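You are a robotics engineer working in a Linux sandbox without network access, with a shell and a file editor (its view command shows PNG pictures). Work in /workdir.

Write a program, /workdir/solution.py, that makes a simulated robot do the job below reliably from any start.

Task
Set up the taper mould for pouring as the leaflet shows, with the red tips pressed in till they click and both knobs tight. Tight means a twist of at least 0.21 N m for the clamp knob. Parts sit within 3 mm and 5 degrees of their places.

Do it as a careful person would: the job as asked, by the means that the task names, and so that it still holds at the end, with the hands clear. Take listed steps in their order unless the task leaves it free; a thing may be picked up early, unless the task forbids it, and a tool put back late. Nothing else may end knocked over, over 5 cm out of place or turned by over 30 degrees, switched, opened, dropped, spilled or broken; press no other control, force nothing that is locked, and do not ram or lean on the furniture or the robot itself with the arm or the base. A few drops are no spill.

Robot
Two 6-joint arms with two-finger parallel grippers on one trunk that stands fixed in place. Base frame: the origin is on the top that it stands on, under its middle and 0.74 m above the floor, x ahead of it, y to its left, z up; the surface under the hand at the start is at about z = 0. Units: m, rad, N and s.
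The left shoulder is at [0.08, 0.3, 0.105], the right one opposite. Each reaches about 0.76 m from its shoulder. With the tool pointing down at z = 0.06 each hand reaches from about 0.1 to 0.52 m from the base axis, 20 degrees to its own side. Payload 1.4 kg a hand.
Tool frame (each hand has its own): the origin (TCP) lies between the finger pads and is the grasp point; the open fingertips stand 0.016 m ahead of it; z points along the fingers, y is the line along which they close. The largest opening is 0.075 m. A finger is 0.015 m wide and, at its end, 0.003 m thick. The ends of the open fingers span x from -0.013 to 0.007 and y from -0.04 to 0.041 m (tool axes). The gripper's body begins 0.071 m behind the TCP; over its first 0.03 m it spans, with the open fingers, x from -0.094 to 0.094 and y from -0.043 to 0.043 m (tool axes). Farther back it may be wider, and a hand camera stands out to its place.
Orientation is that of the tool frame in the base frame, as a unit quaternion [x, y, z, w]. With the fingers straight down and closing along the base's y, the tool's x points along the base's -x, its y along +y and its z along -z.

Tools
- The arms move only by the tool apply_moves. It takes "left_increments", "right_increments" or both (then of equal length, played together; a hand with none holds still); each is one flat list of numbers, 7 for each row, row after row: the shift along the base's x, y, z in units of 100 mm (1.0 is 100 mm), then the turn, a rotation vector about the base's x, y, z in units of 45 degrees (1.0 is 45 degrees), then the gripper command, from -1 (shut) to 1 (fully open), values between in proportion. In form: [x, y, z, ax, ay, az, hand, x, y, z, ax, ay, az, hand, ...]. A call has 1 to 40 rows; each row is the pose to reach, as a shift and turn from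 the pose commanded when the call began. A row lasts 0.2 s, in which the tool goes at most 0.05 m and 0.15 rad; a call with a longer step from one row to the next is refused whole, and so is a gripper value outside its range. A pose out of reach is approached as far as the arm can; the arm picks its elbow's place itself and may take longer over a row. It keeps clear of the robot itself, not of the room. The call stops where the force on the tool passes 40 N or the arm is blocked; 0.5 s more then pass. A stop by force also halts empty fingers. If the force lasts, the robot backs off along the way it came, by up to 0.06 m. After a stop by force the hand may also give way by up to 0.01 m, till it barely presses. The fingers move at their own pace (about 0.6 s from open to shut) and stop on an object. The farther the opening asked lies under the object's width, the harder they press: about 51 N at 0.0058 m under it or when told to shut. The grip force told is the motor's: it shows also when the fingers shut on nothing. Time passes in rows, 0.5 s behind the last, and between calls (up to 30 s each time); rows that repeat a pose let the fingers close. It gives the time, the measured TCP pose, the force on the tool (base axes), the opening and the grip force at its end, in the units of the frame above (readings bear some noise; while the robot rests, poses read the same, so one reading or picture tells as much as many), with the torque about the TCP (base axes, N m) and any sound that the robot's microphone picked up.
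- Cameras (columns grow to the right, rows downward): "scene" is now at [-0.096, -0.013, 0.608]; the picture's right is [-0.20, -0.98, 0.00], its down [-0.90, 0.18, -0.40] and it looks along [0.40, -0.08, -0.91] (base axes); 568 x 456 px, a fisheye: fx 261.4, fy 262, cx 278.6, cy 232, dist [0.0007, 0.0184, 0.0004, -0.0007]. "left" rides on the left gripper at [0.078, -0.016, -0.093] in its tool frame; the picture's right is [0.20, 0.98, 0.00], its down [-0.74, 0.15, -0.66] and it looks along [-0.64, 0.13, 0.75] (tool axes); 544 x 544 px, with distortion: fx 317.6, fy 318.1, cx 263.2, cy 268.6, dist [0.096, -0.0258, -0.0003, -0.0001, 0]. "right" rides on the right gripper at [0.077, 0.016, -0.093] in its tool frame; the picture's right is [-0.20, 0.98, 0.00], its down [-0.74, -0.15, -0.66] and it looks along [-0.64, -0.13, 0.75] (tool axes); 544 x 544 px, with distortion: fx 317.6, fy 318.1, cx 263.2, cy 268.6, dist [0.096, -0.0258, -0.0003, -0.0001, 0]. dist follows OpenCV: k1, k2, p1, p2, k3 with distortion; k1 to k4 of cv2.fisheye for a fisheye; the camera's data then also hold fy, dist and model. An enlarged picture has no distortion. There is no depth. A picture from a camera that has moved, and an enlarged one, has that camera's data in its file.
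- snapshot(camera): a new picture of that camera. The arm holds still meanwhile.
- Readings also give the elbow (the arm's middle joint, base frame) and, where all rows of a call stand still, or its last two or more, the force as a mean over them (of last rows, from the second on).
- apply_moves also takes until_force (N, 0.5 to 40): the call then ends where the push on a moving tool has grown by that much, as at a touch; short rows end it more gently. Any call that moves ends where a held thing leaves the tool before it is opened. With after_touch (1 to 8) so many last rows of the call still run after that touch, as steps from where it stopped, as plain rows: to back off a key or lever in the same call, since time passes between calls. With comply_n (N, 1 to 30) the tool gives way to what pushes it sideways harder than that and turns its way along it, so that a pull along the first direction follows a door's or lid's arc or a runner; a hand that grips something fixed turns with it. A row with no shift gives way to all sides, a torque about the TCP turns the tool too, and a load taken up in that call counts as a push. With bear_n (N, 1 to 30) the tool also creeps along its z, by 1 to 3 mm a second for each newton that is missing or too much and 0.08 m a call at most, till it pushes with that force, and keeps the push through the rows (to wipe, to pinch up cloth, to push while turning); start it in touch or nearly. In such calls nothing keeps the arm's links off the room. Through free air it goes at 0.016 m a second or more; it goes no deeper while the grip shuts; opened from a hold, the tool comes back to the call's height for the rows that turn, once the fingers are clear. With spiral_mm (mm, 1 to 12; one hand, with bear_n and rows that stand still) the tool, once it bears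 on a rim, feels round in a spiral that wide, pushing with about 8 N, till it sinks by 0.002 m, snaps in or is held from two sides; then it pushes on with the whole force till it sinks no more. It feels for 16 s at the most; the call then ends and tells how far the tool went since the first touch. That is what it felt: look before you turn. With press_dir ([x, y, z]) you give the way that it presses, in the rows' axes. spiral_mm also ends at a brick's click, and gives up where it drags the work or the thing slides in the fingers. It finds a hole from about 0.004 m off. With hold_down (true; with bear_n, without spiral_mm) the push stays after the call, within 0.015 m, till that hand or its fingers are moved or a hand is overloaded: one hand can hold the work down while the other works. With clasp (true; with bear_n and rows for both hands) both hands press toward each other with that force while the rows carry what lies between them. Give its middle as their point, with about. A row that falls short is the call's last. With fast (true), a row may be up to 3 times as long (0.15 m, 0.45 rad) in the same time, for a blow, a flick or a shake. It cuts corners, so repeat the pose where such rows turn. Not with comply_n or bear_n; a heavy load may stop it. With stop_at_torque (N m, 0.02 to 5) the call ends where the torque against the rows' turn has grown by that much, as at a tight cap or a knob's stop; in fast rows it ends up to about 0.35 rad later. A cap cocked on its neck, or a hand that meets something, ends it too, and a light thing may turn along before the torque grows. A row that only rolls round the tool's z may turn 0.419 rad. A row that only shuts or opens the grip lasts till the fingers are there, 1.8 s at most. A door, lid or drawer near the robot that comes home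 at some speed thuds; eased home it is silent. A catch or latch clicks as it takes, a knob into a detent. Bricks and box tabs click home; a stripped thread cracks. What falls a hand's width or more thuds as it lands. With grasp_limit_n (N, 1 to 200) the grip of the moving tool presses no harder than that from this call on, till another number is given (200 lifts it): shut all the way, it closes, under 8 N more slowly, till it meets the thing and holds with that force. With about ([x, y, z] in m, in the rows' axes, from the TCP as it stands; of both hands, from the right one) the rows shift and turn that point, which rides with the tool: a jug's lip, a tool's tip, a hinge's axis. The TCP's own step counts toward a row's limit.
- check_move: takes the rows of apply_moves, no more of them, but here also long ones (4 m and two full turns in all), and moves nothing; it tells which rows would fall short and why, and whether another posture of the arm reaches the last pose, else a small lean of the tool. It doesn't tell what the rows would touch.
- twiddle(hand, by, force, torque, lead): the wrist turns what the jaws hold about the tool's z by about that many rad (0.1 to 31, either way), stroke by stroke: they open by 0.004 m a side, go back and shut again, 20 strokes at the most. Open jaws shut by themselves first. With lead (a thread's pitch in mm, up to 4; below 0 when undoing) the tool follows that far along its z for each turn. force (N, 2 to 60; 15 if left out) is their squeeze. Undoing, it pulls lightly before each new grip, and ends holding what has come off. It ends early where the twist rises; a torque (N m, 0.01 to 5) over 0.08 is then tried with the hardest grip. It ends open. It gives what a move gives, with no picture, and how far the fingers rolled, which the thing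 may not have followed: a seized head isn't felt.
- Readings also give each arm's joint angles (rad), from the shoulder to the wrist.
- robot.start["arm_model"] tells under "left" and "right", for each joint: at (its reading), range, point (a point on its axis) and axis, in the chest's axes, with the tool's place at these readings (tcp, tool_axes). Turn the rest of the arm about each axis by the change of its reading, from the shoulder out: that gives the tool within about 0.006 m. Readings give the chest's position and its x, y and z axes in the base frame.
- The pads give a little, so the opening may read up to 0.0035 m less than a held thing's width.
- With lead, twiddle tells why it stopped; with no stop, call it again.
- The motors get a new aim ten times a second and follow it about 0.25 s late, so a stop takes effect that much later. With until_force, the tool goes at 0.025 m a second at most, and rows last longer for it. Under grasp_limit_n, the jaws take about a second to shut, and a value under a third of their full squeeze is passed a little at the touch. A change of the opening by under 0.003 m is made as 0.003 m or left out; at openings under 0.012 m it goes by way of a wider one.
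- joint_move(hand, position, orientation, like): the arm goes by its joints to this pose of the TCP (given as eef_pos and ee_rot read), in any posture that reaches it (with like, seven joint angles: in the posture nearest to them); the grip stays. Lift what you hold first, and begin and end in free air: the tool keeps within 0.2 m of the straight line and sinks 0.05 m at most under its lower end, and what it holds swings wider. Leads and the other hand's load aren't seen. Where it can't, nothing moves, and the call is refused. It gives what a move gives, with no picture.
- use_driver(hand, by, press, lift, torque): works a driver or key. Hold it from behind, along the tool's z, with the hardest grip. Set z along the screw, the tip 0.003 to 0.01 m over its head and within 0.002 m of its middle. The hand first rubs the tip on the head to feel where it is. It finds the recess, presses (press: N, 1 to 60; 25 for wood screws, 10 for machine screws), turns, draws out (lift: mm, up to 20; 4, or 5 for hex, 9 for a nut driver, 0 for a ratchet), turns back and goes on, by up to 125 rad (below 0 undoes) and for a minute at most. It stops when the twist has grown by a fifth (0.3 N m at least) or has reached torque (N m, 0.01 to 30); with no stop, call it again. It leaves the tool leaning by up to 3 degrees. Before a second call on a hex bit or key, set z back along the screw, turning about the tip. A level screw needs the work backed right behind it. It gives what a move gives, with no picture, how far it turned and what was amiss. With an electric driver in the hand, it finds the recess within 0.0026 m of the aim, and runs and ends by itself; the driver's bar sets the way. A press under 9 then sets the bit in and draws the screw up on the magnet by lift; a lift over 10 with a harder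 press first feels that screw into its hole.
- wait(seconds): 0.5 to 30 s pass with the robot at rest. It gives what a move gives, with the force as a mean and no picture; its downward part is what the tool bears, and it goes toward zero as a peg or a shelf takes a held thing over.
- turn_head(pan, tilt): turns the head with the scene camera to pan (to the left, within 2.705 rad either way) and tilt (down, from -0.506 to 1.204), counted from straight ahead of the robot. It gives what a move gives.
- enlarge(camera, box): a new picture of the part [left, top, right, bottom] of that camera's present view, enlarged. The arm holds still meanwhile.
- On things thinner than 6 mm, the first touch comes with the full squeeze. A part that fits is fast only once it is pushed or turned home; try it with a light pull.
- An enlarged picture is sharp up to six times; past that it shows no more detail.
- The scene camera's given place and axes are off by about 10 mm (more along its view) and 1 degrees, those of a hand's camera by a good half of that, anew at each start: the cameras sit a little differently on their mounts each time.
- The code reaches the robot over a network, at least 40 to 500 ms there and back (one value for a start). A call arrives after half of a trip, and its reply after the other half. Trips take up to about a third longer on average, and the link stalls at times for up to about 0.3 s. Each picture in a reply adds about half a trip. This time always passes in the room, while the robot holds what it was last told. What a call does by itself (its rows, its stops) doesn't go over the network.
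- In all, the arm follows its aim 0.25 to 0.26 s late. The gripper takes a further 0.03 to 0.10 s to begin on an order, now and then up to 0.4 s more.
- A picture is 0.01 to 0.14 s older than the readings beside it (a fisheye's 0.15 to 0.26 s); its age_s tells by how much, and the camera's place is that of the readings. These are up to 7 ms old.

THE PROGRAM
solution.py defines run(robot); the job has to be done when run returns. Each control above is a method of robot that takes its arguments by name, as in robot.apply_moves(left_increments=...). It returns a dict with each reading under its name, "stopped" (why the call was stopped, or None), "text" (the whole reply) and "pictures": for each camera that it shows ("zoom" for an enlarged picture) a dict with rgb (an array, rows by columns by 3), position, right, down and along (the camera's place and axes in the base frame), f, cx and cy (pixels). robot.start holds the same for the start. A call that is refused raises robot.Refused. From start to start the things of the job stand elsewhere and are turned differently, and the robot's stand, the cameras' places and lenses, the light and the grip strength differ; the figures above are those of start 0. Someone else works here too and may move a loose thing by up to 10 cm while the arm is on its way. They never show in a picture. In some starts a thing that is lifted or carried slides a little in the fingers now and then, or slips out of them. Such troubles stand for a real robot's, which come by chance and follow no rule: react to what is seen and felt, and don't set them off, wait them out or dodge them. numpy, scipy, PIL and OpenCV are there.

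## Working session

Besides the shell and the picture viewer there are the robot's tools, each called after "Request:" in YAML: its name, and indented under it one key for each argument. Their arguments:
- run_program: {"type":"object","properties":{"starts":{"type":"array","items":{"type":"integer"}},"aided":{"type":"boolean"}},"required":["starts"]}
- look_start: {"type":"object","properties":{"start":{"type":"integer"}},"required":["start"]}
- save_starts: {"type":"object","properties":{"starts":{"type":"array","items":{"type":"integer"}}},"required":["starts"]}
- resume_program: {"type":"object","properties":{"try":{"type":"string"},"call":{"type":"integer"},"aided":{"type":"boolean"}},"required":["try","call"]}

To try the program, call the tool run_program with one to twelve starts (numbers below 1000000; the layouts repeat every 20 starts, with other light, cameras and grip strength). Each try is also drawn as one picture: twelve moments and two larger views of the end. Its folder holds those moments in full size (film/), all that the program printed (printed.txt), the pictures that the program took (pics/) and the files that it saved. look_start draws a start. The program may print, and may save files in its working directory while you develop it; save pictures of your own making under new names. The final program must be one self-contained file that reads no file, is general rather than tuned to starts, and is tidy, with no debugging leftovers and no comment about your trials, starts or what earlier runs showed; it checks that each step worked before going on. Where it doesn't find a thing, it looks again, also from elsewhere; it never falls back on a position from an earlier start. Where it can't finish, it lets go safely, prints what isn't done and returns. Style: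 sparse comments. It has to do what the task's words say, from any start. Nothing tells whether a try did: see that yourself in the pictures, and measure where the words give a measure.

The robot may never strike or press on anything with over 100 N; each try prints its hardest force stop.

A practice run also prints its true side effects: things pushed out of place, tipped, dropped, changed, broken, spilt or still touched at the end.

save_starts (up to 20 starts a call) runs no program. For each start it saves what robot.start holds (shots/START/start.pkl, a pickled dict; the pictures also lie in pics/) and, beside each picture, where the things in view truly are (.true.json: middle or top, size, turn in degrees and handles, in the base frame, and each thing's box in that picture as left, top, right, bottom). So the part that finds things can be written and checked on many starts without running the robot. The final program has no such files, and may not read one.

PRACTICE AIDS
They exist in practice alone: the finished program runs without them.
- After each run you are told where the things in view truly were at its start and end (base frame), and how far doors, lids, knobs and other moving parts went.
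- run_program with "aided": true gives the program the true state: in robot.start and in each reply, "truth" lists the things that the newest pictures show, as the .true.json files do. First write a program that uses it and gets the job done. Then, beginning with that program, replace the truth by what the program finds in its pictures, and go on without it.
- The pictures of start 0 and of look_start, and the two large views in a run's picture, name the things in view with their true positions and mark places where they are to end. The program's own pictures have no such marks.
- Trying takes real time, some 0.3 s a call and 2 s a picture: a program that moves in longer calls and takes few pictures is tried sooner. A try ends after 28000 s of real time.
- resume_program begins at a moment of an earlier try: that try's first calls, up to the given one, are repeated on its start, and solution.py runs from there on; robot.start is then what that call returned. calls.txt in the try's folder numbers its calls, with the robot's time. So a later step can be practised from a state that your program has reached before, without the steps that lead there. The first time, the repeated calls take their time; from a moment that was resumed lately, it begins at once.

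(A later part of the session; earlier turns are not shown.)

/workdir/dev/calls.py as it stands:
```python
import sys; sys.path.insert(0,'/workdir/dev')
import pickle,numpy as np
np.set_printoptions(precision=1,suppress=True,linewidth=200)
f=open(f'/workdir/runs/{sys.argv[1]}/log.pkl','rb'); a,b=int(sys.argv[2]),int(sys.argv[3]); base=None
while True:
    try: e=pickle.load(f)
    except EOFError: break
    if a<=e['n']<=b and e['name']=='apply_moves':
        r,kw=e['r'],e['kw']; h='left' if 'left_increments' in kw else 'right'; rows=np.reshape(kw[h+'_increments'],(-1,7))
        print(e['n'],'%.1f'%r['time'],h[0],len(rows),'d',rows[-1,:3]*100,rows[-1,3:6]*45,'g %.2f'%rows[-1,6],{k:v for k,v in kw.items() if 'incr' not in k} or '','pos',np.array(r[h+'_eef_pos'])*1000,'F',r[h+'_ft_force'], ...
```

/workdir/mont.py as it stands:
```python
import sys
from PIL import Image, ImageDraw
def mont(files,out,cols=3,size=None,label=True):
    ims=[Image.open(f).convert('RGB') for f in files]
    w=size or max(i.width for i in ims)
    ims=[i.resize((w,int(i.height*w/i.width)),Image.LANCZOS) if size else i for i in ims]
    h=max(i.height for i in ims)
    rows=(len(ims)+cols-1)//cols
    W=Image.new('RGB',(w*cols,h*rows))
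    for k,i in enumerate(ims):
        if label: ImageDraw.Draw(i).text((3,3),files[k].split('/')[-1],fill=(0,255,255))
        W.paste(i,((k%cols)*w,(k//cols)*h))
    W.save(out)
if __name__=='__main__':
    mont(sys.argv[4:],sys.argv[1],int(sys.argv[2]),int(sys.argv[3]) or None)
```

```bash
cd /workdir && for s in 40 49 50 58 46 42 51 52; do echo "=== $s"; grep -n "TROUBLE\|STOPPED\|LOST\|RELAY" runs/033_start$s/notes.txt | cut -c1-230; done
```

```text
=== 40
127:[157 168s] ==== RELAY tip left 6.338796754023688 [0.16 0.04] 0.0
694:[649 1366s] STOPPED left ['stopped in row 4 (left hand): the torque grew by the amount asked; the commanded pose is now the measured one']
700:[657 1380s] STOPPED left ['stopped in row 9 (left hand): the torque grew by the amount asked; the commanded pose is now the measured one']
713:[672 1405s] STOPPED left ['stopped in row 5 (left hand): the torque grew by the amount asked; the commanded pose is now the measured one']
722:[683 1422s] STOPPED left ['stopped in row 3 (left hand): the torque grew by the amount asked; the commanded pose is now the measured one']
741:[708 1463s] STOPPED right ['stopped in row 4 (right hand): the torque grew by the amount asked; the commanded pose is now the measured one']
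750:[718 1478s] STOPPED right ['stopped in row 4 (right hand): the torque grew by the amount asked; the commanded pose is now the measured one']
820:[790 1584s] STOPPED right ['stopped in row 3 (right hand): the torque grew by the amount asked; the commanded pose is now the measured one']
842:[811 1627s] STOPPED left ['stopped in row 4 (left hand): the torque grew by the amount asked; the commanded pose is now the measured one']
873:[831 1660s] !!!! TROUBLE the bridge or its place is not seen
878:[838 1677s] !!!! TROUBLE the arm was held up
897:[848 1693s] !!!! TROUBLE the bridge or its place is not seen
916:[858 1712s] !!!! TROUBLE the bridge or its place is not seen
935:[868 1731s] !!!! TROUBLE the bridge or its place is not seen
954:[878 1751s] !!!! TROUBLE the bridge or its place is not seen
958:[883 1758s] !!!! STOPPED too many troubles
=== 49
671:[585 1152s] STOPPED left ['stopped in row 4 (left hand): the torque grew by the amount asked; the commanded pose is now the measured one']
677:[593 1163s] STOPPED left ['stopped in row 4 (left hand): the torque grew by the amount asked; the commanded pose is now the measured one']
683:[601 1174s] STOPPED left ['stopped in row 4 (left hand): the torque grew by the amount asked; the commanded pose is now the measured one']
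690:[610 1185s] STOPPED left ['stopped in row 4 (left hand): the torque grew by the amount asked; the commanded pose is now the measured one']
699:[620 1196s] STOPPED left ['stopped in row 4 (left hand): the torque grew by the amount asked; the commanded pose is now the measured one']
705:[628 1207s] STOPPED left ['stopped in row 4 (left hand): the torque grew by the amount asked; the commanded pose is now the measured one']
725:[647 1240s] STOPPED right ['stopped in row 4 (right hand): the torque grew by the amount asked; the commanded pose is now the measured one']
734:[657 1252s] STOPPED right ['stopped in row 4 (right hand): the torque grew by the amount asked; the commanded pose is now the measured one']
741:[666 1263s] STOPPED right ['stopped in row 4 (right hand): the torque grew by the amount asked; the commanded pose is now the measured one']
748:[675 1275s] STOPPED right ['stopped in row 4 (right hand): the torque grew by the amount asked; the commanded pose is now the measured one']
756:[685 1288s] STOPPED right ['stopped in row 4 (right hand): the torque grew by the amount asked; the commanded pose is now the measured one']
764:[695 1301s] STOPPED right ['stopped in row 4 (right hand): the torque grew by the amount asked; the commanded pose is now the measured one']
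774:[706 1314s] STOPPED right ['stopped in row 4 (right hand): the torque grew by the amount asked; the commanded pose is now the measured one']
821:[752 1378s] STOPPED left ['stopped in row 3 (left hand): the torque grew by the amount asked; the commanded pose is now the measured one']
829:[759 1390s] !!!! TROUBLE the bridge is not where it was
838:[797 1425s] !!!! TROUBLE the arm was held up
988:[948 1661s] !!!! TROUBLE the pin is not right down
997:[956 1672s] !!!! TROUBLE the bridge is not where it was
1006:[964 1684s] !!!! TROUBLE the bridge is not where it was
1015:[972 1696s] !!!! TROUBLE the bridge is not where it was
1019:[977 1701s] !!!! STOPPED too many troubles
=== 50
248:[302 254s] ==== RELAY knob left 7.758108314667043 [0.16 0.16] 0.0
626:[611 824s] !!!! TROUBLE the knob is not gripped
688:[726 943s] !!!! TROUBLE no knob is found
748:[840 1061s] !!!! TROUBLE no knob is found
772:[890 1102s] !!!! TROUBLE the knob is not where it was
782:[907 1118s] !!!! TROUBLE the knob is not where it was
792:[924 1134s] !!!! TROUBLE the knob is not where it was
797:[930 1141s] !!!! STOPPED too many troubles
=== 58
238:[276 300s] ==== RELAY tip left 7.858369990716536 [0.32 0.12] 0.0
250:[288 352s] STOPPED left ['heard: thud', 'stopped in row 7 (left hand): the held thing left the tool; the commanded pose is now the measured one']
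251:[288 352s] !!!! TROUBLE the arm was stopped
252:[288 352s] LOST tip [0.32 0.12 0.03] [([0.326, 0.035, 0.016], 90), ([0.197, 0.216, 0.021], 4)]
304:[378 475s] !!!! TROUBLE no tip is found
351:[461 591s] !!!! TROUBLE no tip is found
402:[549 711s] !!!! TROUBLE no tip is found
449:[631 828s] !!!! TROUBLE no tip is found
496:[714 946s] !!!! TROUBLE no tip is found
507:[724 952s] !!!! STOPPED too many troubles
=== 46
170:[166 218s] STOPPED right 
171:[167 219s] !!!! TROUBLE the hand is stopped short of the tip
271:[301 291s] ==== RELAY tip right 6.055203303808125 [0.2  0.12] 0.0
275:[304 318s] STOPPED right 
276:[305 318s] !!!! TROUBLE the hand is stopped short of the tip
301:[380 324s] ==== RELAY tip right 6.9969078797781155 [ 0.16 -0.08] 0.0
305:[383 349s] STOPPED right 
306:[384 350s] !!!! TROUBLE the hand is stopped short of the tip
332:[459 355s] ==== RELAY tip right 6.697105218738489 [0.12 0.12] 0.0
336:[462 382s] STOPPED right 
337:[463 382s] !!!! TROUBLE the hand is stopped short of the tip
360:[536 388s] ==== RELAY tip left 7.758169983079536 [ 0.16 -0.08] 0.0
671:[768 712s] !!!! TROUBLE the tube is not right down
874:[969 1248s] STOPPED left ['stopped in row 5 (left hand): the torque grew by the amount asked; the commanded pose is now the measured one']
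880:[977 1258s] STOPPED left ['stopped in row 5 (left hand): the torque grew by the amount asked; the commanded pose is now the measured one']
887:[986 1270s] STOPPED left ['stopped in row 10 (left hand): the torque grew by the amount asked; the commanded pose is now the measured one']
894:[995 1280s] STOPPED left ['stopped in row 4 (left hand): the torque grew by the amount asked; the commanded pose is now the measured one']
910:[1010 1307s] STOPPED right ['stopped in row 4 (right hand): the torque grew by the amount asked; the commanded pose is now the measured one']
919:[1020 1316s] STOPPED right ['stopped in row 4 (right hand): the torque grew by the amount asked; the commanded pose is now the measured one']
925:[1028 1325s] STOPPED right ['stopped in row 4 (right hand): the torque grew by the amount asked; the commanded pose is now the measured one']
932:[1037 1334s] STOPPED right ['stopped in row 4 (right hand): the torque grew by the amount asked; the commanded pose is now the measured one']
939:[1046 1344s] STOPPED right ['stopped in row 4 (right hand): the torque grew by the amount asked; the commanded pose is now the measured one']
949:[1058 1357s] STOPPED right ['stopped in row 4 (right hand): the torque grew by the amount asked; the commanded pose is now the measured one']
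960:[1070 1368s] STOPPED right ['stopped in row 4 (right hand): the torque grew by the amount asked; the commanded pose is now the measured one']
1014:[1123 1429s] STOPPED left ['stopped in row 3 (left hand): the torque grew by the amount asked; the commanded pose is now the measured one']
1064:[1159 1475s] !!!! TROUBLE the pin block is not where it was
1068:[1164 1478s] !!!! STOPPED too many troubles
=== 42
213:[219 301s] ==== RELAY tip left 7.609306624427791 [0.16 0.04] 0.0
576:[490 804s] !!!! TROUBLE the knob is not where it was
599:[522 848s] !!!! TROUBLE the knob can't be put in as it is held
728:[671 1394s] STOPPED left ['stopped in row 4 (left hand): the torque grew by the amount asked; the commanded pose is now the measured one']
735:[680 1408s] STOPPED left ['stopped in row 7 (left hand): the torque grew by the amount asked; the commanded pose is now the measured one']
741:[688 1420s] STOPPED left ['stopped in row 5 (left hand): the torque grew by the amount asked; the commanded pose is now the measured one']
748:[697 1434s] STOPPED left ['stopped in row 4 (left hand): the torque grew by the amount asked; the commanded pose is now the measured one']
757:[707 1447s] STOPPED left ['stopped in row 4 (left hand): the torque grew by the amount asked; the commanded pose is now the measured one']
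773:[722 1478s] STOPPED right ['stopped in row 4 (right hand): the torque grew by the amount asked; the commanded pose is now the measured one']
782:[732 1491s] STOPPED right ['stopped in row 4 (right hand): the torque grew by the amount asked; the commanded pose is now the measured one']
788:[740 1503s] STOPPED right ['stopped in row 4 (right hand): the torque grew by the amount asked; the commanded pose is now the measured one']
798:[752 1520s] STOPPED right ['stopped in row 4 (right hand): the torque grew by the amount asked; the commanded pose is now the measured one']
804:[760 1532s] STOPPED right ['stopped in row 4 (right hand): the torque grew by the amount asked; the commanded pose is now the measured one']
872:[827 1632s] STOPPED left ['stopped in row 4 (left hand): the torque grew by the amount asked; the commanded pose is now the measured one']
924:[862 1688s] !!!! TROUBLE the pin is not where it was
975:[913 1766s] !!!! TROUBLE the pin is not where it was
1028:[964 1840s] !!!! TROUBLE the pin is not where it was
1038:[980 1857s] !!!! TROUBLE the pin is not where it was
1042:[985 1861s] !!!! STOPPED too many troubles
=== 51
88:[67 111s] !!!! TROUBLE the tip is not where it was
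268:[258 312s] ==== RELAY bridge right 12.429881221506351 [0.2  0.12] 90.0
571:[484 666s] STOPPED left ['stopped in row 4 (left hand): the held thing left the tool; the commanded pose is now the measured one']
572:[484 666s] !!!! TROUBLE the arm was stopped
573:[484 666s] LOST trough [0.41 0.09 0.11] [([0.428, 0.189, 0.014], 0)]
731:[669 1232s] STOPPED left ['stopped in row 4 (left hand): the torque grew by the amount asked; the commanded pose is now the measured one']
737:[677 1242s] STOPPED left ['stopped in row 5 (left hand): the torque grew by the amount asked; the commanded pose is now the measured one']
746:[688 1256s] STOPPED left ['stopped in row 4 (left hand): the torque grew by the amount asked; the commanded pose is now the measured one']
757:[701 1273s] STOPPED left ['stopped in row 4 (left hand): the torque grew by the amount asked; the commanded pose is now the measured one']
774:[717 1302s] STOPPED right ['stopped in row 5 (right hand): the torque grew by the amount asked; the commanded pose is now the measured one']
790:[734 1321s] STOPPED right ['stopped in row 4 (right hand): the torque grew by the amount asked; the commanded pose is now the measured one']
873:[816 1422s] STOPPED left ['stopped in row 4 (left hand): the torque grew by the amount asked; the commanded pose is now the measured one']
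1045:[956 1624s] !!!! TROUBLE the pin is not where it was
1067:[985 1658s] !!!! TROUBLE the pin can't be put in as it is held
1118:[1024 1715s] !!!! TROUBLE the pin block is not where it was
1155:[1111 1821s] !!!! TROUBLE the pin block is not where it was
1160:[1116 1825s] !!!! STOPPED too many troubles
=== 52
236:[223 302s] STOPPED right ['heard: snap', 'stops so far: 1, the hardest at 40 N', 'stopped in row 3 (right hand): the force on the tool passed its limit at 40 N (the readings are from after the stop); the commanded pose is now 
679:[594 1076s] STOPPED left ['stops so far: 1, the hardest at 40 N', 'stopped in row 5 (left hand): the torque grew by the amount asked; the commanded pose is now the measured one']
690:[610 1130s] STOPPED left ['stops so far: 1, the hardest at 40 N', 'stopped in row 5 (left hand): the torque grew by the amount asked; the commanded pose is now the measured one']
700:[622 1145s] STOPPED left ['stops so far: 1, the hardest at 40 N', 'stopped in row 4 (left hand): the torque grew by the amount asked; the commanded pose is now the measured one']
706:[630 1156s] STOPPED left ['stops so far: 1, the hardest at 40 N', 'stopped in row 5 (left hand): the torque grew by the amount asked; the commanded pose is now the measured one']
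717:[642 1169s] STOPPED left ['stops so far: 1, the hardest at 40 N', 'stopped in row 4 (left hand): the torque grew by the amount asked; the commanded pose is now the measured one']
735:[659 1198s] STOPPED right ['stops so far: 1, the hardest at 40 N', 'stopped in row 4 (right hand): the torque grew by the amount asked; the commanded pose is now the measured one']
745:[670 1209s] STOPPED right ['stops so far: 1, the hardest at 40 N', 'stopped in row 4 (right hand): the torque grew by the amount asked; the commanded pose is now the measured one']
755:[682 1224s] STOPPED right ['stops so far: 1, the hardest at 40 N', 'stopped in row 4 (right hand): the torque grew by the amount asked; the commanded pose is now the measured one']
827:[756 1309s] STOPPED right ['stops so far: 1, the hardest at 40 N', 'stopped in row 3 (right hand): the torque grew by the amount asked; the commanded pose is now the measured one']
844:[772 1338s] STOPPED left ['stops so far: 1, the hardest at 40 N', 'stopped in row 4 (left hand): the torque grew by the amount asked; the commanded pose is now the measured one']
896:[807 1385s] !!!! TROUBLE the pin is not where it was
906:[824 1398s] !!!! TROUBLE the pin is not where it was
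1029:[930 1544s] !!!! TROUBLE the pin is not where it was
1041:[948 1556s] !!!! TROUBLE the pin is not where it was
1050:[965 1567s] !!!! TROUBLE the pin block is not where it was
1061:[974 1576s] !!!! TROUBLE the pin is not where it was
1065:[979 1580s] !!!! STOPPED too many troubles
```

```bash
cd /workdir && sed -n 843,900p runs/033_start40/notes.txt | cut -c1-200; python3 dev/calls.py 033_start40 828 842 2>&1 | cut -c1-260
```

```text
[811 1627s] stroke 0 z 122.62 yaw 86 [0.2, 5.4, -1.5] -0.06 31.7 ['stopped in row 4 (left hand): the torque grew by the amount asked; the commanded pose is now the measured one']
[813 1630s]   tighten 82.6 84.3 0.26 31.7 
[814 1631s]   tighten 80.7 83.0 0.72 31.7 
[815 1632s] SCREWED True 122.61140384224386 turned 3.341116374706576
[817 1639s] ==== PLAN bridge left cost 8.1 lean 38 0.0
[817 1639s] travel left tries 0 cost 8 rows 7 hit 0.0
[819 1642s]   see#304 left bridge n=138 shown=1.00 share=0.75 chi=6 [ 0.7 -1.3 -0.6] [-0.   0.1  0.2]
[819 1642s]     bridge [ 363.1 -214.6    6. ] yaw 89.9 tilt 0.1 sd [0.4 0.3 0.1] true [ 357. -219.    6.] -91.0 0
[821 1645s]   see#305 left bridge n=138 shown=1.00 share=0.69 chi=5 [-0.6  0.8  0.4] [-0.   0.1 -0.2]
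[821 1645s] at grip [ 1.46 -1.01 -0.  ]
[823 1648s]   see#306 left bridge n=138 shown=1.00 share=0.69 chi=2 [-0.1  0.2 -0.2] [ 0.   0.  -0.1]
[823 1648s] at grip [-3.04  1.26 -1.34]
[824 1651s] shut 15.0 43.2
[826 1653s]   see#307 left bridge n=54 shown=0.39 share=0.55 chi=1 [ 0.5  0.5 -0.1] [-0.  -0.2 -0.4]
[826 1653s] in hand [-4.61 -0.03 -0.63] [-0.32 -0.69 -0.19] gap 15.0 true [0.357, -0.217, 0.008] [0.0, 0.016] 1
[826 1653s] travel left tries 0 cost 12 rows 8 hit 0.0
[829 1660s]   see#308 left base n=302 shown=0.61 share=0.72 chi=13 [-0.2 -2.4 -1.1] [-0.1  0.  -0.5]
[829 1660s]   see#309 left trough n=209 shown=0.77 share=0.89 chi=4 [-0.1  0.  -0.1] [-0.   0.1 -0.2]
[829 1660s]   see#310 left bridge n=54 shown=0.39 share=0.14 chi=1 [0.3 0.  0.1] [-0. -0.  0.]
[829 1660s]   see#311 left bridge n=55 shown=0.40 share=0.42 chi=15 [  4.6  -0.1 -13.3] [ -0.4 -14.3   0. ]
[829 1660s]   see#312 left bridge n=55 shown=0.40 share=0.42 chi=9 [  4.6  -0.1 -13.3] [ -0.4 -14.3   0. ]
[830 1660s]   see#313 left trough n=208 shown=0.76 share=0.91 chi=2 [-0.2 -0.  -0. ] [ 0.   0.1 -0.1]
[830 1660s]   see#314 left bridge n=55 shown=0.40 share=0.11 chi=1 [0.2 0.  0.1] [-0.  -0.1  0. ]
[830 1660s]   see#315 left bridge n=55 shown=0.40 share=0.46 chi=15 [  4.6  -0.2 -13.2] [ -0.6 -14.3   0. ]
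[830 1660s]   see#316 left bridge n=54 shown=0.39 share=0.46 chi=9 [  4.6  -0.2 -13.2] [ -0.5 -14.3   0. ]
[831 1660s]   see#317 scene base n=741 shown=1.00 share=0.70 chi=18 [-0.2 -0.1 -0.3] [ 0.1 -0.  -0.1]
[831 1660s]   see#318 scene trough n=293 shown=0.86 share=0.90 chi=21 [ 0.8  0.2 -0.3] [-0.1 -0.1 -0.1]
[831 1660s]   see#319 scene bridge n=105 shown=0.76 share=0.26 chi=9 [-1.1 -0.6  0.2] [0.  0.1 0.1]
[831 1660s]   see#320 scene bridge n=105 shown=0.76 share=0.32 chi=1 [-0.8 -0.2  2.1] [ 0.  -0.8  0.1]
[831 1660s]   see#321 scene bridge n=58 shown=0.42 share=0.50 chi=19 [ 14.5  -1.8 -37.7] [  0.  -23.6   1. ]
[831 1660s] !!!! TROUBLE the bridge or its place is not seen
[831 1660s] travel left tries 0 cost 15 rows 14 hit 0.0
[833 1668s]   see#322 scene base n=741 shown=1.00 share=0.78 chi=11 [-0.2 -0.  -0.2] [ 0.1 -0.  -0.1]
[835 1668s]   see#323 scene pin block n=304 shown=1.00 share=0.99 chi=2 [ 0.1  0.1 -0.1] [0.1 0.  0. ]
[836 1668s] travel left tries 0 cost 15 rows 15 hit 0.0
[838 1677s] !!!! TROUBLE the arm was held up
[838 1677s] travel left tries 0 cost 14 rows 14 hit 0.0
[840 1682s]   see#324 scene base n=741 shown=1.00 share=0.78 chi=10 [-0.2 -0.  -0.2] [ 0.1 -0.  -0.1]
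[842 1682s]   see#325 scene pin block n=304 shown=1.00 share=1.00 chi=2 [ 0.   0.1 -0. ] [0.1 0.  0. ]
[843 1682s] travel left tries 0 cost 15 rows 15 hit 0.0
[846 1693s]   see#326 left base n=301 shown=0.61 share=0.72 chi=7 [ 0.6 -2.8 -0.6] [-0.2  0.  -0.4]
[846 1693s]   see#327 left trough n=201 shown=0.74 share=0.90 chi=1 [-0.2  0.1 -0.1] [ 0.   0.  -0.1]
[846 1693s]   see#328 left bridge n=54 shown=0.39 share=0.25 chi=1 [-0.1  0.1 -0. ] [ 0.  0. -0.]
[846 1693s]   see#329 left bridge n=56 shown=0.41 share=0.41 chi=14 [ 4.3 -0.2 -9. ] [ -0.6 -13.2   0. ]
[846 1693s]   see#330 left bridge n=56 shown=0.41 share=0.48 chi=9 [ 3.6  1.  -9.3] [  0.3 -12.4  -0.4]
[847 1693s]   see#331 left trough n=201 shown=0.74 share=0.91 chi=1 [-0.2  0.  -0.1] [ 0.  0. -0.]
[847 1693s]   see#332 left bridge n=54 shown=0.39 share=0.18 chi=1 [-0.   0.1  0.1] [-0. -0.  0.]
[847 1693s]   see#333 left bridge n=56 shown=0.41 share=0.41 chi=14 [ 4.3 -0.2 -9. ] [ -0.7 -13.2   0. ]
[847 1693s]   see#334 left bridge n=55 shown=0.40 share=0.36 chi=10 [  3.8   0.3 -10.3] [  0.4 -13.2   0.1]
[848 1693s]   see#335 scene base n=740 shown=1.00 share=0.74 chi=10 [-0.2 -0.  -0.2] [ 0.  -0.  -0.1]
[848 1693s]   see#336 scene trough n=293 shown=0.86 share=0.86 chi=9 [ 0.3  0.1 -0.2] [-0.  -0.1 -0.1]
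[848 1693s]   see#337 scene bridge n=105 shown=0.76 share=0.15 chi=2 [ 0.  -0.3  0.1] [0.  0.  0.1]
[848 1693s]   see#338 scene bridge n=85 shown=0.62 share=0.18 chi=19 [  3.9   1.5 -35.8] [ 0.1 -6.5 -0.6]
[848 1693s]   see#339 scene bridge n=59 shown=0.43 share=0.27 chi=14 [ 12.7   0.2 -34.7] [  0.2 -15.7   0.1]
[848 1693s] !!!! TROUBLE the bridge or its place is not seen
[848 1693s] travel left tries 0 cost 15 rows 15 hit 0.0
[850 1701s]   see#340 scene base n=740 shown=1.00 share=0.78 chi=7 [-0.1 -0.  -0.1] [ 0.   0.  -0.1]
[852 1701s]   see#341 scene pin block n=304 shown=1.00 share=0.99 chi=2 [ 0.   0.1 -0. ] [0.1 0.  0. ]
828 1660.2 l 12 d [-9.1  0.1 -6.3] [ 0.2  1.3 -0.9] g -1.00  pos [ 275.  -121.9  197.6] F [5.9, -2.7, 2.6] M [0.02, -0.15, 0.18] gap 15.0 43.8 
832 1668.2 l 17 d [ 60.8 416.2 372.2] [-57.9 -54.4  77. ] g -1.00  pos [308.3 296.5 547.5] F [0.3, -0.7, -1.1] M [0.02, 0.1, 0.02] gap 15.0 42.8 
837 1675.9 l 17 d [ -54.1 -419.2 -368.1] [ 58.3  53.7 -77.1] g -1.00  pos [ 276.  -115.3  201.1] F [5.4, 2.1, 1.3] M [0.07, -0.16, 0.16] gap 15.0 44.0 
839 1681.7 l 16 d [ 26.5 411.8 359.6] [-59.2 -51.   70.4] g -1.00  pos [307.6 295.9 547.7] F [0.1, -1.5, 1.1] M [0.02, 0.08, 0.04] gap 15.0 43.1 
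```

```bash
cd /workdir && sed -n 822,1020p runs/033_start49/notes.txt | cut -c1-200
```

```text
[752 1378s] stroke 0 z 122.65 yaw 77 [-1.1, 1.1, 0.3] 0.05 32.0 ['stopped in row 3 (left hand): the torque grew by the amount asked; the commanded pose is now the measured one']
[754 1380s]   tighten 74.3 76.3 0.59 32.0 
[755 1381s] SCREWED True 122.64276081928986 turned 1.3370131564802712
[757 1387s] ==== PLAN bridge left cost 8.0 lean 38 0.0
[757 1387s] travel left tries 0 cost 8 rows 7 hit 0.0
[759 1390s]   see#309 left bridge n=128 shown=0.93 share=0.27 chi=17 [ 0.3 -2.   1.2] [-0.2  0.2  0.6]
[759 1390s]   see#310 left bridge n=136 shown=0.99 share=0.54 chi=26 [ -8.1 -17.6   1.3] [0.8 0.1 1. ]
[759 1390s] !!!! TROUBLE the bridge is not where it was
[759 1390s] travel left tries 0 cost 16 rows 16 hit 0.0
[761 1395s]   see#311 scene base n=723 shown=1.00 share=0.80 chi=2 [ 0.  -0.  -0.1] [ 0. -0.  0.]
[763 1395s]   see#312 scene pin block n=305 shown=1.00 share=0.99 chi=8 [ 0.1  0.1 -0.2] [0.2 0.1 0. ]
[773 1395s] travel left tries 0 cost 6 rows 6 hit 0.0
[774 1404s] travel right tries 0 cost 5 rows 5 hit 0.0
[784 1406s] travel left tries 0 cost 11 rows 11 hit 0.0
[785 1414s] travel right tries 0 cost 11 rows 11 hit 0.0
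[795 1417s] travel right tries 0 cost 6 rows 6 hit 0.0
[797 1425s] !!!! TROUBLE the arm was held up
[797 1425s] travel left tries 0 cost 5 rows 5 hit 0.0
[799 1427s]   see#313 scene base n=723 shown=1.00 share=0.79 chi=2 [ 0.  -0.1 -0.1] [ 0. -0.  0.]
[801 1427s]   see#314 scene pin block n=305 shown=1.00 share=0.99 chi=5 [ 0.1  0.1 -0.1] [0.1 0.  0. ]
[811 1427s] travel left tries 0 cost 5 rows 5 hit 0.0
[812 1436s] travel right tries 0 cost 5 rows 5 hit 0.0
[822 1438s] travel left tries 0 cost 11 rows 11 hit 0.0
[823 1446s] travel right tries 0 cost 11 rows 11 hit 0.0
[833 1449s] travel right tries 0 cost 6 rows 6 hit 0.0
[834 1456s] travel left tries 0 cost 28 rows 25 hit 0.0
[838 1463s] travel left tries 0 cost 29 rows 28 hit 0.0
[840 1472s] travel right tries 0 cost 26 rows 26 hit 0.0
[844 1479s] travel right tries 0 cost 26 rows 26 hit 0.0
[846 1488s] travel left tries 0 cost 22 rows 22 hit 0.0
[849 1494s]   see#315 left bridge n=137 shown=0.99 share=0.03 chi=0 [-0.1  0.1 -0.1] [ 0.  0. -0.]
[849 1494s]   see#316 left bridge n=129 shown=0.93 share=0.48 chi=23 [ -9.9 -16.6   0.2] [-0.1  0.1  0.9]
[849 1494s] travel left tries 0 cost 7 rows 6 hit 0.0
[852 1499s]   see#317 left bridge n=33 shown=0.24 share=0.03 chi=2 [ 1.5  0.7 -0.9] [ 0.1 -0.2  0.1]
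[852 1499s]   see#318 left bridge n=19 shown=0.14 share=0.06 chi=4 [ 1.3  6.6 -0.5] [ 0.1 -0.   2.1]
[852 1499s] travel left tries 0 cost 23 rows 23 hit 0.0
[853 1506s] travel right tries 0 cost 23 rows 22 hit 0.0
[856 1512s] travel right tries 0 cost 8 rows 7 hit 0.0
[859 1516s]   see#319 right bridge n=88 shown=0.64 share=0.09 chi=0 [-0.   0.4 -0.1] [0.1 0.  0. ]
[859 1516s]   see#320 right bridge n=95 shown=0.69 share=0.74 chi=20 [ -9.3 -16.   -0.1] [-0.1  0.   0.9]
[859 1516s] ==== PLAN bridge left cost 8.1 lean 30 0.0
[859 1516s] travel right tries 0 cost 23 rows 23 hit 0.0
[860 1524s] travel left tries 0 cost 16 rows 16 hit 0.0
[862 1528s]   see#321 left bridge n=127 shown=0.92 share=0.57 chi=7 [-0.6 -3.1  0.6] [-0.2  0.1  0. ]
[862 1528s]     bridge [427.2  39.3   6. ] yaw 90.1 tilt 0.0 sd [0.8 0.7 0.1]
[864 1531s]   see#322 left bridge n=126 shown=0.91 share=0.56 chi=9 [-0.7  1.1 -0.1] [ 0.1  0.1 -0.1]
[864 1531s] at grip [-0.11  2.19 -1.51]
[866 1534s]   see#323 left bridge n=126 shown=0.91 share=0.54 chi=2 [-0.4 -0.2  0.2] [-0.  0. -0.]
[866 1534s] at grip [ 0.39  0.29 -1.02]
[867 1536s] shut 15.5 40.9
[869 1537s]   see#324 left bridge n=90 shown=0.65 share=0.42 chi=0 [ 0.9 -0.1 -0.1] [-0.  -0.1 -0.2]
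[869 1537s]   see#325 left bridge n=89 shown=0.64 share=0.45 chi=1 [-1.4 -0.6 -1. ] [ 0.1  0.2 -0.5]
[869 1537s]   see#326 left bridge n=88 shown=0.64 share=0.44 chi=1 [-1.4 -0.6 -1. ] [-0.   0.2 -0.5]
[869 1537s] in hand [ 1.69 -0.01  0.67] [-0.03  0.14  0.01] gap 15.5
[869 1537s] travel left tries 0 cost 12 rows 9 hit 0.0
[872 1542s]   see#327 left base n=102 shown=0.21 share=0.86 chi=6 [-0.8  0.3 -0.4] [-0.2  0.1  0.2]
[872 1542s]   see#328 left trough n=80 shown=0.27 share=0.89 chi=2 [ 0.  -0.3  0. ] [ 0.  -0.   0.1]
[872 1542s]   see#329 left bridge n=90 shown=0.65 share=0.50 chi=1 [ 0.2 -0.1 -0.3] [ 0.   0.4 -0.2]
[873 1542s]   see#330 left trough n=82 shown=0.28 share=0.85 chi=1 [-0. -0. -0.] [ 0. -0.  0.]
[873 1542s]   see#331 left bridge n=90 shown=0.65 share=0.50 chi=0 [-0.1  0.  -0.1] [-0.  0. -0.]
[874 1542s]   see#332 scene base n=668 shown=0.92 share=0.67 chi=3 [ 0.  -0.  -0.2] [ 0.1 -0.   0. ]
[874 1542s]   see#333 scene trough n=236 shown=0.70 share=0.85 chi=6 [-0.   0.2 -0.3] [-0.1  0.   0. ]
[874 1542s]   see#334 scene bridge n=112 shown=0.81 share=0.47 chi=6 [-0.1  0.  -0.1] [0.1 0.2 0.1]
[874 1542s] hover [ 0.9  1.2 12.7] [ 0.5  0.1 -0.5] F [2.9, -4.2, 2.2] Mz 0.07 gap 15.5 
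[875 1546s]   land [-1.8 -0.3  8.2] [-0.2  1.  -0.4] F [2.2, -1.3, 1.5] Mz -0.02 gap 15.5 
[876 1547s]   lower 0 [-3.4 -1.8  5. ] [-0.5  1.3 -0.5] F [-1.2, 1.5, -0.3] Mz -0.03 gap 15.5 
[877 1549s]   lower 3 [ 0.3  0.7 -4.9] [ 0.5 -0.3 -0.4] F [-0.7, 0.4, 0.1] Mz 0.0 gap 15.5 
[878 1550s]   lower 0 [-0.8  0.4 -5.7] [ 0.1  0.4 -0.2] F [2.6, -2.2, 2.2] Mz -0.04 gap 15.5 
[880 1551s]   see#335 left base n=83 shown=0.19 share=0.75 chi=3 [ 0.3 -0.9 -0.5] [-0.1 -0.  -0.2]
[880 1551s]   see#336 left trough n=63 shown=0.22 share=0.88 chi=1 [-0.   0.  -0.1] [ 0.   0.  -0.1]
[880 1551s]   see#337 left bridge n=90 shown=0.65 share=0.34 chi=11 [ 0.  -0.3  0.1] [-0.   2.3  0.3]
[880 1551s]   see#338 left bridge n=87 shown=0.63 share=0.49 chi=4 [-2.2 -0.5 -0.4] [-0.1  7.5  0.2]
[880 1551s]   see#339 left bridge n=77 shown=0.56 share=0.49 chi=26 [-21.    2.5  10.4] [-0.1  5.3  0.3]
[881 1551s]   see#340 left trough n=63 shown=0.22 share=0.88 chi=1 [-0. -0. -0.] [ 0.   0.  -0.1]
[881 1551s]   see#341 left bridge n=89 shown=0.64 share=0.38 chi=11 [-0.  -0.3  0.2] [-0.   2.3  0.3]
[881 1551s]   see#342 left bridge n=82 shown=0.59 share=0.33 chi=10 [-0.9  2.5 15.7] [0.1 0.2 0.5]
[881 1551s]   see#343 left bridge n=90 shown=0.65 share=0.55 chi=2 [1.7 0.3 1.1] [-0.   6.8  0.5]
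[882 1551s]   see#344 scene base n=592 shown=0.82 share=0.62 chi=3 [ 0.  -0.1 -0.1] [ 0.1 -0.   0. ]
[882 1551s]   see#345 scene trough n=184 shown=0.54 share=0.84 chi=6 [-0.   0.1 -0.2] [-0.1  0.   0.1]
[882 1551s]   see#346 scene bridge n=110 shown=0.80 share=0.46 chi=9 [-1.4 -0.1 -0.4] [-0.1  0.3 -0.1]
[882 1551s] down [-0.4  0.3 -4.3] [-0.   7.4  0.4] F [1.1, -1.4, 0.6] Mz -0.02 gap 15.5 
[884 1555s]   see#347 left bridge n=118 shown=0.86 share=0.62 chi=6 [ 0.1 -0.7 -3.5] [0.1 1.3 0.2]
[884 1555s] released [-0.8 -0.3 -7.7] [0.1 8.8 0.6] F [-1.2, -0.6, -1.3] Mz 0.03 gap 24.5 
[884 1555s] SEATED bridge 
[884 1555s] travel left tries 0 cost 17 rows 16 hit 0.0
[886 1560s]   see#348 scene base n=812 shown=1.00 share=0.58 chi=1 [ 0.  -0.  -0.1] [ 0. -0.  0.]
[887 1560s]   see#349 scene bridge n=138 shown=1.00 share=0.26 chi=1 [ 0.  -0.1 -1.2] [-0.   0.2  0.2]
[887 1560s] INSPECT bridge False [0. 0. 0.] True
[887 1560s] ==== PLAN pin right cost 6.6 lean 54 0.08
[887 1560s] travel right tries 0 cost 10 rows 10 hit 0.0
[889 1565s]   see#350 right pin block n=282 shown=0.97 share=0.48 chi=8 [ 0.4  0.9 -0.6] [ 0.3 -0.2 -0.2]
[889 1565s]   see#351 right pin n=58 shown=0.75 share=0.66 chi=2 [0.  0.2 0. ] [-0.3  1.5  0. ]
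[889 1565s]     pin [ 331.2 -335.6   84.8] yaw 113.0 tilt 1.6 sd [0.5 0.5 0.2] true [ 318. -338.   85.] -68.0 1
[891 1568s]   see#352 right pin n=54 shown=0.76 share=0.51 chi=8 [-0.6  1.   0.2] [-0.2  0.1 -0.1]
[891 1568s] at grip [-1.05  0.75  0.59]
[892 1570s] shut 13.0 39.3
[894 1573s]   see#353 right pin n=47 shown=0.66 share=0.67 chi=1 [-0.9 -0.6 -0.6] [ 0.1 -0.  -0. ]
[894 1573s] in hand [-0.37 -0.14 -0.4 ] [ 0.01  0.18 -0.  ] gap 13.0 true [0.317, -0.338, 0.137] [0.059, 0.214] 2
[894 1573s] travel right tries 0 cost 20 rows 18 hit 0.0
[897 1580s]   see#354 right pin n=45 shown=0.63 share=0.58 chi=1 [ 0.4  0.3 -0.1] [ 0.1 -0.1  0. ]
[898 1580s]   see#355 right pin n=46 shown=0.65 share=0.69 chi=1 [0.3 0.2 0. ] [ 0. -0.  0.]
[899 1580s]   see#356 scene base n=707 shown=0.87 share=0.61 chi=1 [ 0.  -0.  -0.1] [ 0. -0.  0.]
[899 1580s]   see#357 scene bridge n=138 shown=1.00 share=0.24 chi=2 [ 0.3  0.5 -0.2] [-0.   0.   0.1]
[899 1580s]   see#358 scene pin n=48 shown=0.62 share=0.98 chi=14 [ 2.9  0.5 -0.3] [ 0.9 -1.8  0.1]
[899 1580s] hover [  4.9   0.2 143.2] [ 1.  -2.3  0.2] F [1.0, 1.4, 0.6] Mz -0.02 gap 13.0  true [0.298, 0.038, 0.237] [0.16, 0.315] 3
[900 1583s]   land [  1.1   0.8 131.6] [-0.  -0.   0.1] F [3.0, 1.6, 3.5] Mz 0.06 gap 13.0  true [0.299, 0.037, 0.225] [0.148, 0.302] 0
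[901 1584s]   lower 0 [  0.7  -0.1 123.4] [-0.1 -0.1  0.1] F [2.6, 1.1, 3.1] Mz 0.01 gap 13.0  true [0.299, 0.038, 0.217] [0.14, 0.294] 0
[902 1586s]   lower 0 [  0.5  -1.3 110.5] [-0.  -0.2  0.2] F [2.8, 1.1, 2.2] Mz 0.03 gap 13.0  true [0.299, 0.039, 0.204] [0.127, 0.281] 0
[903 1588s]   lower 0 [ 0.8 -0.8 94.6] [-0.1 -0.2  0. ] F [1.7, 1.6, 0.9] Mz 0.06 gap 13.0  true [0.299, 0.039, 0.188] [0.111, 0.265] 1
[904 1591s]   lower 0 [ 1.5  0.7 77.7] [-0.1 -0.4 -0.2] F [1.3, 1.2, 1.2] Mz -0.03 gap 13.0  true [0.299, 0.037, 0.172] [0.094, 0.249] 1
[905 1593s]   lower 0 [-0.5 -0.1 61.8] [ 0.1  0.1 -0. ] F [2.1, 1.9, 1.4] Mz 0.02 gap 13.0  true [0.3, 0.038, 0.155] [0.078, 0.232] 1
[906 1595s]   lower 0 [ 0.6 -0.1 46.4] [ 0. -0.  0.] F [0.3, 0.2, 0.5] Mz 0.0 gap 13.0  true [0.298, 0.038, 0.14] [0.063, 0.217] 0
[907 1597s]   lower 1 [ 3.7 -0.8 29. ] [ 0.1 -0.6  0.1] F [1.1, 0.7, 0.9] Mz 0.03 gap 13.0  true [0.297, 0.036, 0.122] [0.045, 0.199] 1
[908 1599s]   lower 0 [-2.1 -0.3 17.1] [0.  0.4 0.1] F [0.3, 2.2, 1.2] Mz -0.02 gap 13.0  true [0.3, 0.039, 0.111] [0.034, 0.188] 0
[909 1602s]   lower 3 [ 4.1  1.4 -2.2] [ 0.2 -0.8 -0.1] F [0.5, 1.7, 1.7] Mz 0.03 gap 13.0  true [0.298, 0.036, 0.092] [0.015, 0.169] 0
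[910 1603s]   lower 1 [ 1.9 -0.2 -4.7] [-0.1 -0.2  0. ] F [-0.1, 2.0, 1.0] Mz 0.03 gap 13.0  true [0.299, 0.037, 0.089] [0.012, 0.166] 0
[911 1605s]   lower 1 [ 1.3 -0.1 -6. ] [-0.1 -0.1  0. ] F [-0.6, 0.3, 1.6] Mz 0.0 gap 13.0  true [0.299, 0.037, 0.088] [0.011, 0.165] 0
[912 1606s]   lower 2 [ 1.4  1.  -6.5] [ 0.1 -0.2 -0.1] F [0.0, -0.1, 4.9] Mz 0.01 gap 13.0  true [0.299, 0.037, 0.088] [0.011, 0.165] 0
[914 1607s]   see#359 right base n=225 shown=0.34 share=0.42 chi=4 [-1.   0.1 -0.4] [0.  0.  0.2]
[914 1607s]   see#360 right base n=227 shown=0.35 share=0.43 chi=2 [-1.4  0.4 -0.5] [0.  0.1 0.3]
[914 1607s]   see#361 right bridge n=59 shown=0.43 share=0.44 chi=18 [-2.5  0.5 -4.4] [ 0.6  0.6 -0.2]
[915 1607s]   see#362 right bridge n=59 shown=0.43 share=0.44 chi=16 [-0.9  2.  -4.2] [0.6 0.6 0.1]
[916 1607s]   see#363 scene base n=506 shown=0.62 share=0.63 chi=1 [-0.  -0.  -0.1] [ 0. -0.  0.]
[916 1607s]   see#364 scene bridge n=57 shown=0.41 share=0.23 chi=0 [ 0.   0.2 -0. ] [-0. -0. -0.]
[916 1607s] down [ 1.1 -0.3 -5.7] [-0.1 -0.1 -0. ] F [1.7, 0.4, 1.3] Mz -0.01 gap 13.0  true [0.299, 0.037, 0.088] [0.011, 0.165] 0
[918 1611s]   see#365 right pin n=18 shown=0.23 share=0.67 chi=3 [-0.7  0.3  0.5] [-1.2 -0.2 -0. ]
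[918 1611s] released [ 0.5 -0.1 -5.3] [-1.4 -0.3 -0. ] F [1.6, 1.6, 0.2] Mz -0.05 gap 22.0  true [0.299, 0.032, 0.087] [0.01, 0.165] 4
[918 1611s] SEATED pin 
[918 1611s] ==== PLAN pin right cost 6.4 lean 54 0.04
[918 1611s] travel right tries 0 cost 15 rows 15 hit 0.0
[920 1616s]   see#366 right pin block n=240 shown=0.98 share=0.45 chi=5 [ 0.8  0.6 -0.5] [ 0.2 -0.  -0.1]
[920 1616s]   see#367 right pin n=59 shown=0.77 share=0.53 chi=3 [ 0.1 -0.   0.2] [-0.9  1.3 -0. ]
[920 1616s]     pin [ 348.  -377.2   84.9] yaw 112.9 tilt 1.5 sd [0.5 0.6 0.1] true [ 334. -380.   85.] -68.0 1
[922 1619s]   see#368 right pin n=54 shown=0.77 share=0.43 chi=1 [ 0.2  0.  -0.3] [ 0.1 -0.2  0. ]
[922 1619s] at grip [ 0.67  0.28 -0.16]
[923 1621s] shut 13.0 39.7
[925 1624s]   see#369 right pin n=46 shown=0.66 share=0.66 chi=1 [-0.7 -0.2 -0.7] [ 0.3  0.1 -0. ]
[925 1624s] in hand [ 1.79 -0.16  0.53] [-0.13  0.11  0.13] gap 12.7 true [0.335, -0.379, 0.134] [0.057, 0.211] 2
[925 1624s] travel right tries 0 cost 18 rows 16 hit 0.0
[928 1631s]   see#370 right pin n=45 shown=0.64 share=0.63 chi=0 [ 0.1  0.  -0.1] [-0. -0.  0.]
[929 1631s]   see#371 right pin n=45 shown=0.64 share=0.61 chi=0 [ 0.3  0.2 -0. ] [ 0.1 -0.   0. ]
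[930 1631s]   see#372 scene base n=677 shown=0.83 share=0.54 chi=2 [ 0.1 -0.  -0.1] [ 0.1 -0.   0. ]
[930 1631s]   see#373 scene bridge n=141 shown=0.77 share=0.21 chi=3 [ 0.3  0.6 -0.2] [-0.   0.   0.1]
[930 1631s]   see#374 scene pin n=46 shown=0.60 share=0.80 chi=11 [ 2.1  1.3 -0.4] [ 1.3 -1.6  0.1]
[930 1631s] hover [  2.1   1.1 142.9] [ 1.3 -1.7  0.2] F [2.2, 1.1, 1.3] Mz 0.02 gap 12.7  true [0.3, -0.001, 0.237] [0.159, 0.314] 2
[931 1634s]   land [  0.    1.  130.3] [ 0.3 -0.1  0.1] F [0.8, 1.3, 1.9] Mz 0.0 gap 12.7  true [0.3, -0.002, 0.224] [0.147, 0.301] 1
[932 1635s]   lower 0 [ -0.7   1.4 122.3] [ 0.3 -0.1  0.1] F [0.9, 0.3, 1.8] Mz -0.04 gap 12.7  true [0.302, -0.002, 0.216] [0.139, 0.293] 1
[933 1637s]   lower 0 [ -0.9  -0.2 111.7] [ 0. -0.  0.] F [1.3, 1.3, 1.7] Mz 0.03 gap 12.7  true [0.302, -0.002, 0.206] [0.128, 0.283] 0
[934 1640s]   lower 1 [ 5.   1.7 90.4] [ 0.2 -1.2 -0.2] F [1.0, 0.9, 1.2] Mz -0.04 gap 12.7  true [0.298, -0.005, 0.184] [0.107, 0.261] 1
[935 1642s]   lower 0 [ 0.5 -0.8 74.7] [-0.1 -0.1  0.2] F [1.1, 1.6, 1.9] Mz -0.03 gap 12.7  true [0.299, -0.001, 0.168] [0.091, 0.245] 0
[936 1644s]   lower 0 [ 0.9 -1.1 59.4] [-0.1 -0.1  0.1] F [1.4, 0.9, 1.5] Mz -0.01 gap 12.7  true [0.299, -0.002, 0.153] [0.076, 0.23] 0
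[937 1646s]   lower 1 [ 4.1 -0.3 40.2] [ 0.1 -1.   0.1] F [0.6, 0.9, 1.0] Mz 0.03 gap 12.7  true [0.297, -0.003, 0.134] [0.056, 0.211] 1
[938 1648s]   lower 0 [-0.4 -0.6 24.3] [-0.1 -0.1 -0. ] F [1.6, 2.5, 2.4] Mz -0.04 gap 12.7  true [0.3, -0.002, 0.118] [0.04, 0.195] 1
[939 1651s]   lower 0 [-0.4 -0.6  9. ] [-0.1  0.  -0.1] F [1.5, -0.9, 0.6] Mz 0.04 gap 12.7  true [0.299, -0.002, 0.102] [0.025, 0.179] 0
[940 1653s]   lower 1 [ 1.   0.  -2.4] [ 0.1 -0.1 -0. ] F [0.3, 0.3, 1.5] Mz 0.0 gap 12.7  true [0.299, -0.003, 0.091] [0.014, 0.168] 0
[941 1654s]   lower 1 [-0.1  0.2 -5.8] [ 0.2 -0.1  0. ] F [-0.2, 0.0, 1.5] Mz -0.05 gap 12.7  true [0.3, -0.002, 0.088] [0.011, 0.165] 0
[942 1656s]   lower 1 [-0.3 -0.1 -6. ] [-0.2  0.2  0.2] F [0.5, 0.7, 2.9] Mz -0.01 gap 12.7  true [0.3, -0.003, 0.088] [0.01, 0.165] 0
[944 1657s]   see#375 right base n=254 shown=0.42 share=0.31 chi=7 [-1.   0.7 -0.5] [ 0.   0.2 -0. ]
[944 1657s]   see#376 right base n=251 shown=0.40 share=0.30 chi=5 [-1.2  4.4  0.4] [ 0.1 -0.   0.1]
[944 1657s]   see#377 right bridge n=65 shown=0.36 share=0.12 chi=2 [-0.6 -1.3  0. ] [-0.1  0.  -0.2]
[945 1657s]   see#378 right bridge n=70 shown=0.38 share=0.16 chi=3 [-0.3  0.5 -1.7] [0.2 0.1 0. ]
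[946 1657s]   see#379 scene base n=531 shown=0.65 share=0.60 chi=1 [-0. -0. -0.] [0. 0. 0.]
[946 1657s]   see#380 scene bridge n=55 shown=0.30 share=0.07 chi=1 [ 0.3 -0.2  0.1] [ 0.  0. -0.]
[946 1657s] down [-1.3  0.3 -5.5] [-0.2  0.4  0. ] F [0.3, 0.3, -1.1] Mz -0.03 gap 12.7  true [0.3, -0.003, 0.088] [0.011, 0.165] 0
[948 1661s]   see#381 right pin n=19 shown=0.25 share=0.53 chi=11 [ 1.3 -1.5  0.8] [2.  1.6 0.1]
[948 1661s] released [-0.3 -1.  -4.6] [1.8 2.  0.1] F [-0.3, 2.0, -2.0] Mz -0.05 gap 21.7  true [0.296, -0.005, 0.087] [0.01, 0.165] 4
[948 1661s] !!!! TROUBLE the pin is not right down
[948 1661s] travel right tries 0 cost 15 rows 14 hit 0.0
[950 1665s]   see#382 scene base n=825 shown=1.00 share=0.54 chi=1 [ 0.  -0.  -0.1] [0. 0. 0.]
[952 1665s]   see#383 scene pin block n=183 shown=1.00 share=1.00 chi=5 [ 0.   0.1 -0.1] [0.1 0.  0.1]
[953 1665s] ==== PLAN pin right cost 13.6 lean 46 0.04
[953 1665s] travel right tries 0 cost 15 rows 15 hit 0.0
[955 1672s]   see#384 right bridge n=111 shown=0.55 share=0.34 chi=4 [-0.9  0.3 -0.8] [ 0.2  0.1 -0.2]
[955 1672s]   see#385 right bridge n=110 shown=0.54 share=0.32 chi=1 [-1.5  0.2 -0.6] [ 0.   0.1 -0.7]
[956 1672s]   see#386 scene bridge n=123 shown=0.51 share=0.17 chi=1 [-0.   0.2 -0. ] [ 0.  -0.1 -0.1]
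[956 1672s] !!!! TROUBLE the bridge is not where it was
[956 1672s] travel right tries 0 cost 15 rows 15 hit 0.0
[958 1678s]   see#387 scene base n=825 shown=1.00 share=0.54 chi=1 [ 0.  -0.  -0.1] [0. 0. 0.]
[960 1678s]   see#388 scene pin block n=183 shown=1.00 share=1.00 chi=5 [ 0.   0.1 -0.1] [0.1 0.  0.1]
[961 1678s] ==== PLAN pin right cost 13.7 lean 46 0.04
[961 1678s] travel right tries 0 cost 15 rows 15 hit 0.0
[963 1684s]   see#389 right bridge n=111 shown=0.54 share=0.33 chi=4 [-0.9  0.2 -1.2] [ 0.2  0.2 -0.2]
[963 1684s]   see#390 right bridge n=111 shown=0.55 share=0.37 chi=3 [-0.9  0.4 -1.1] [ 0.1  0.2 -0.8]
[964 1684s]   see#391 scene bridge n=121 shown=0.50 share=0.18 chi=1 [-0.1  0.2 -0. ] [ 0.  -0.1 -0.1]
[964 1684s] !!!! TROUBLE the bridge is not where it was
[964 1684s] travel right tries 0 cost 15 rows 15 hit 0.0
[966 1690s]   see#392 scene base n=825 shown=1.00 share=0.54 chi=1 [ 0.  -0.  -0.1] [0. 0. 0.]
[968 1690s]   see#393 scene pin block n=183 shown=1.00 share=1.00 chi=4 [ 0.   0.1 -0. ] [0.1 0.  0.1]
[969 1690s] ==== PLAN pin right cost 14.3 lean 46 0.04
[969 1690s] travel right tries 0 cost 15 rows 15 hit 0.0
[971 1696s]   see#394 right bridge n=112 shown=0.55 share=0.33 chi=7 [-0.8  0.8 -1.7] [ 0.2  0.2 -0.2]
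[971 1696s]   see#395 right bridge n=112 shown=0.55 share=0.33 chi=6 [-0.3  0.8 -1.7] [ 0.2  0.3 -0.4]
[972 1696s]   see#396 scene bridge n=121 shown=0.51 share=0.18 chi=1 [ 0.   0.4 -0.1] [-0.  0.  0.]
[972 1696s] !!!! TROUBLE the bridge is not where it was
[972 1696s] travel right tries 0 cost 15 rows 15 hit 0.0
[974 1701s]   see#397 scene base n=824 shown=1.00 share=0.54 chi=1 [ 0.  -0.  -0.1] [0. 0. 0.]
[976 1701s]   see#398 scene pin block n=183 shown=1.00 share=1.00 chi=3 [ 0.   0.1 -0. ] [0.1 0.  0. ]
[977 1701s] !!!! STOPPED too many troubles
[978 1701s]   see#399 scene base n=824 shown=1.00 share=0.54 chi=1 [ 0.  -0.  -0.1] [0. 0. 0.]
```

```bash
cd /workdir && R=runs/033_start40; Q=runs/033_start49; python3 mont.py /tmp/m.png 3 544 $R/see0307.jpg $R/see0310.jpg $R/see0319.jpg $Q/see0310.jpg $Q/see0321.jpg $Q/see0329.jpg $Q/see0334.jpg $Q/see0346.jpg $Q/see0349.jpg
```

```text
(no output)
```

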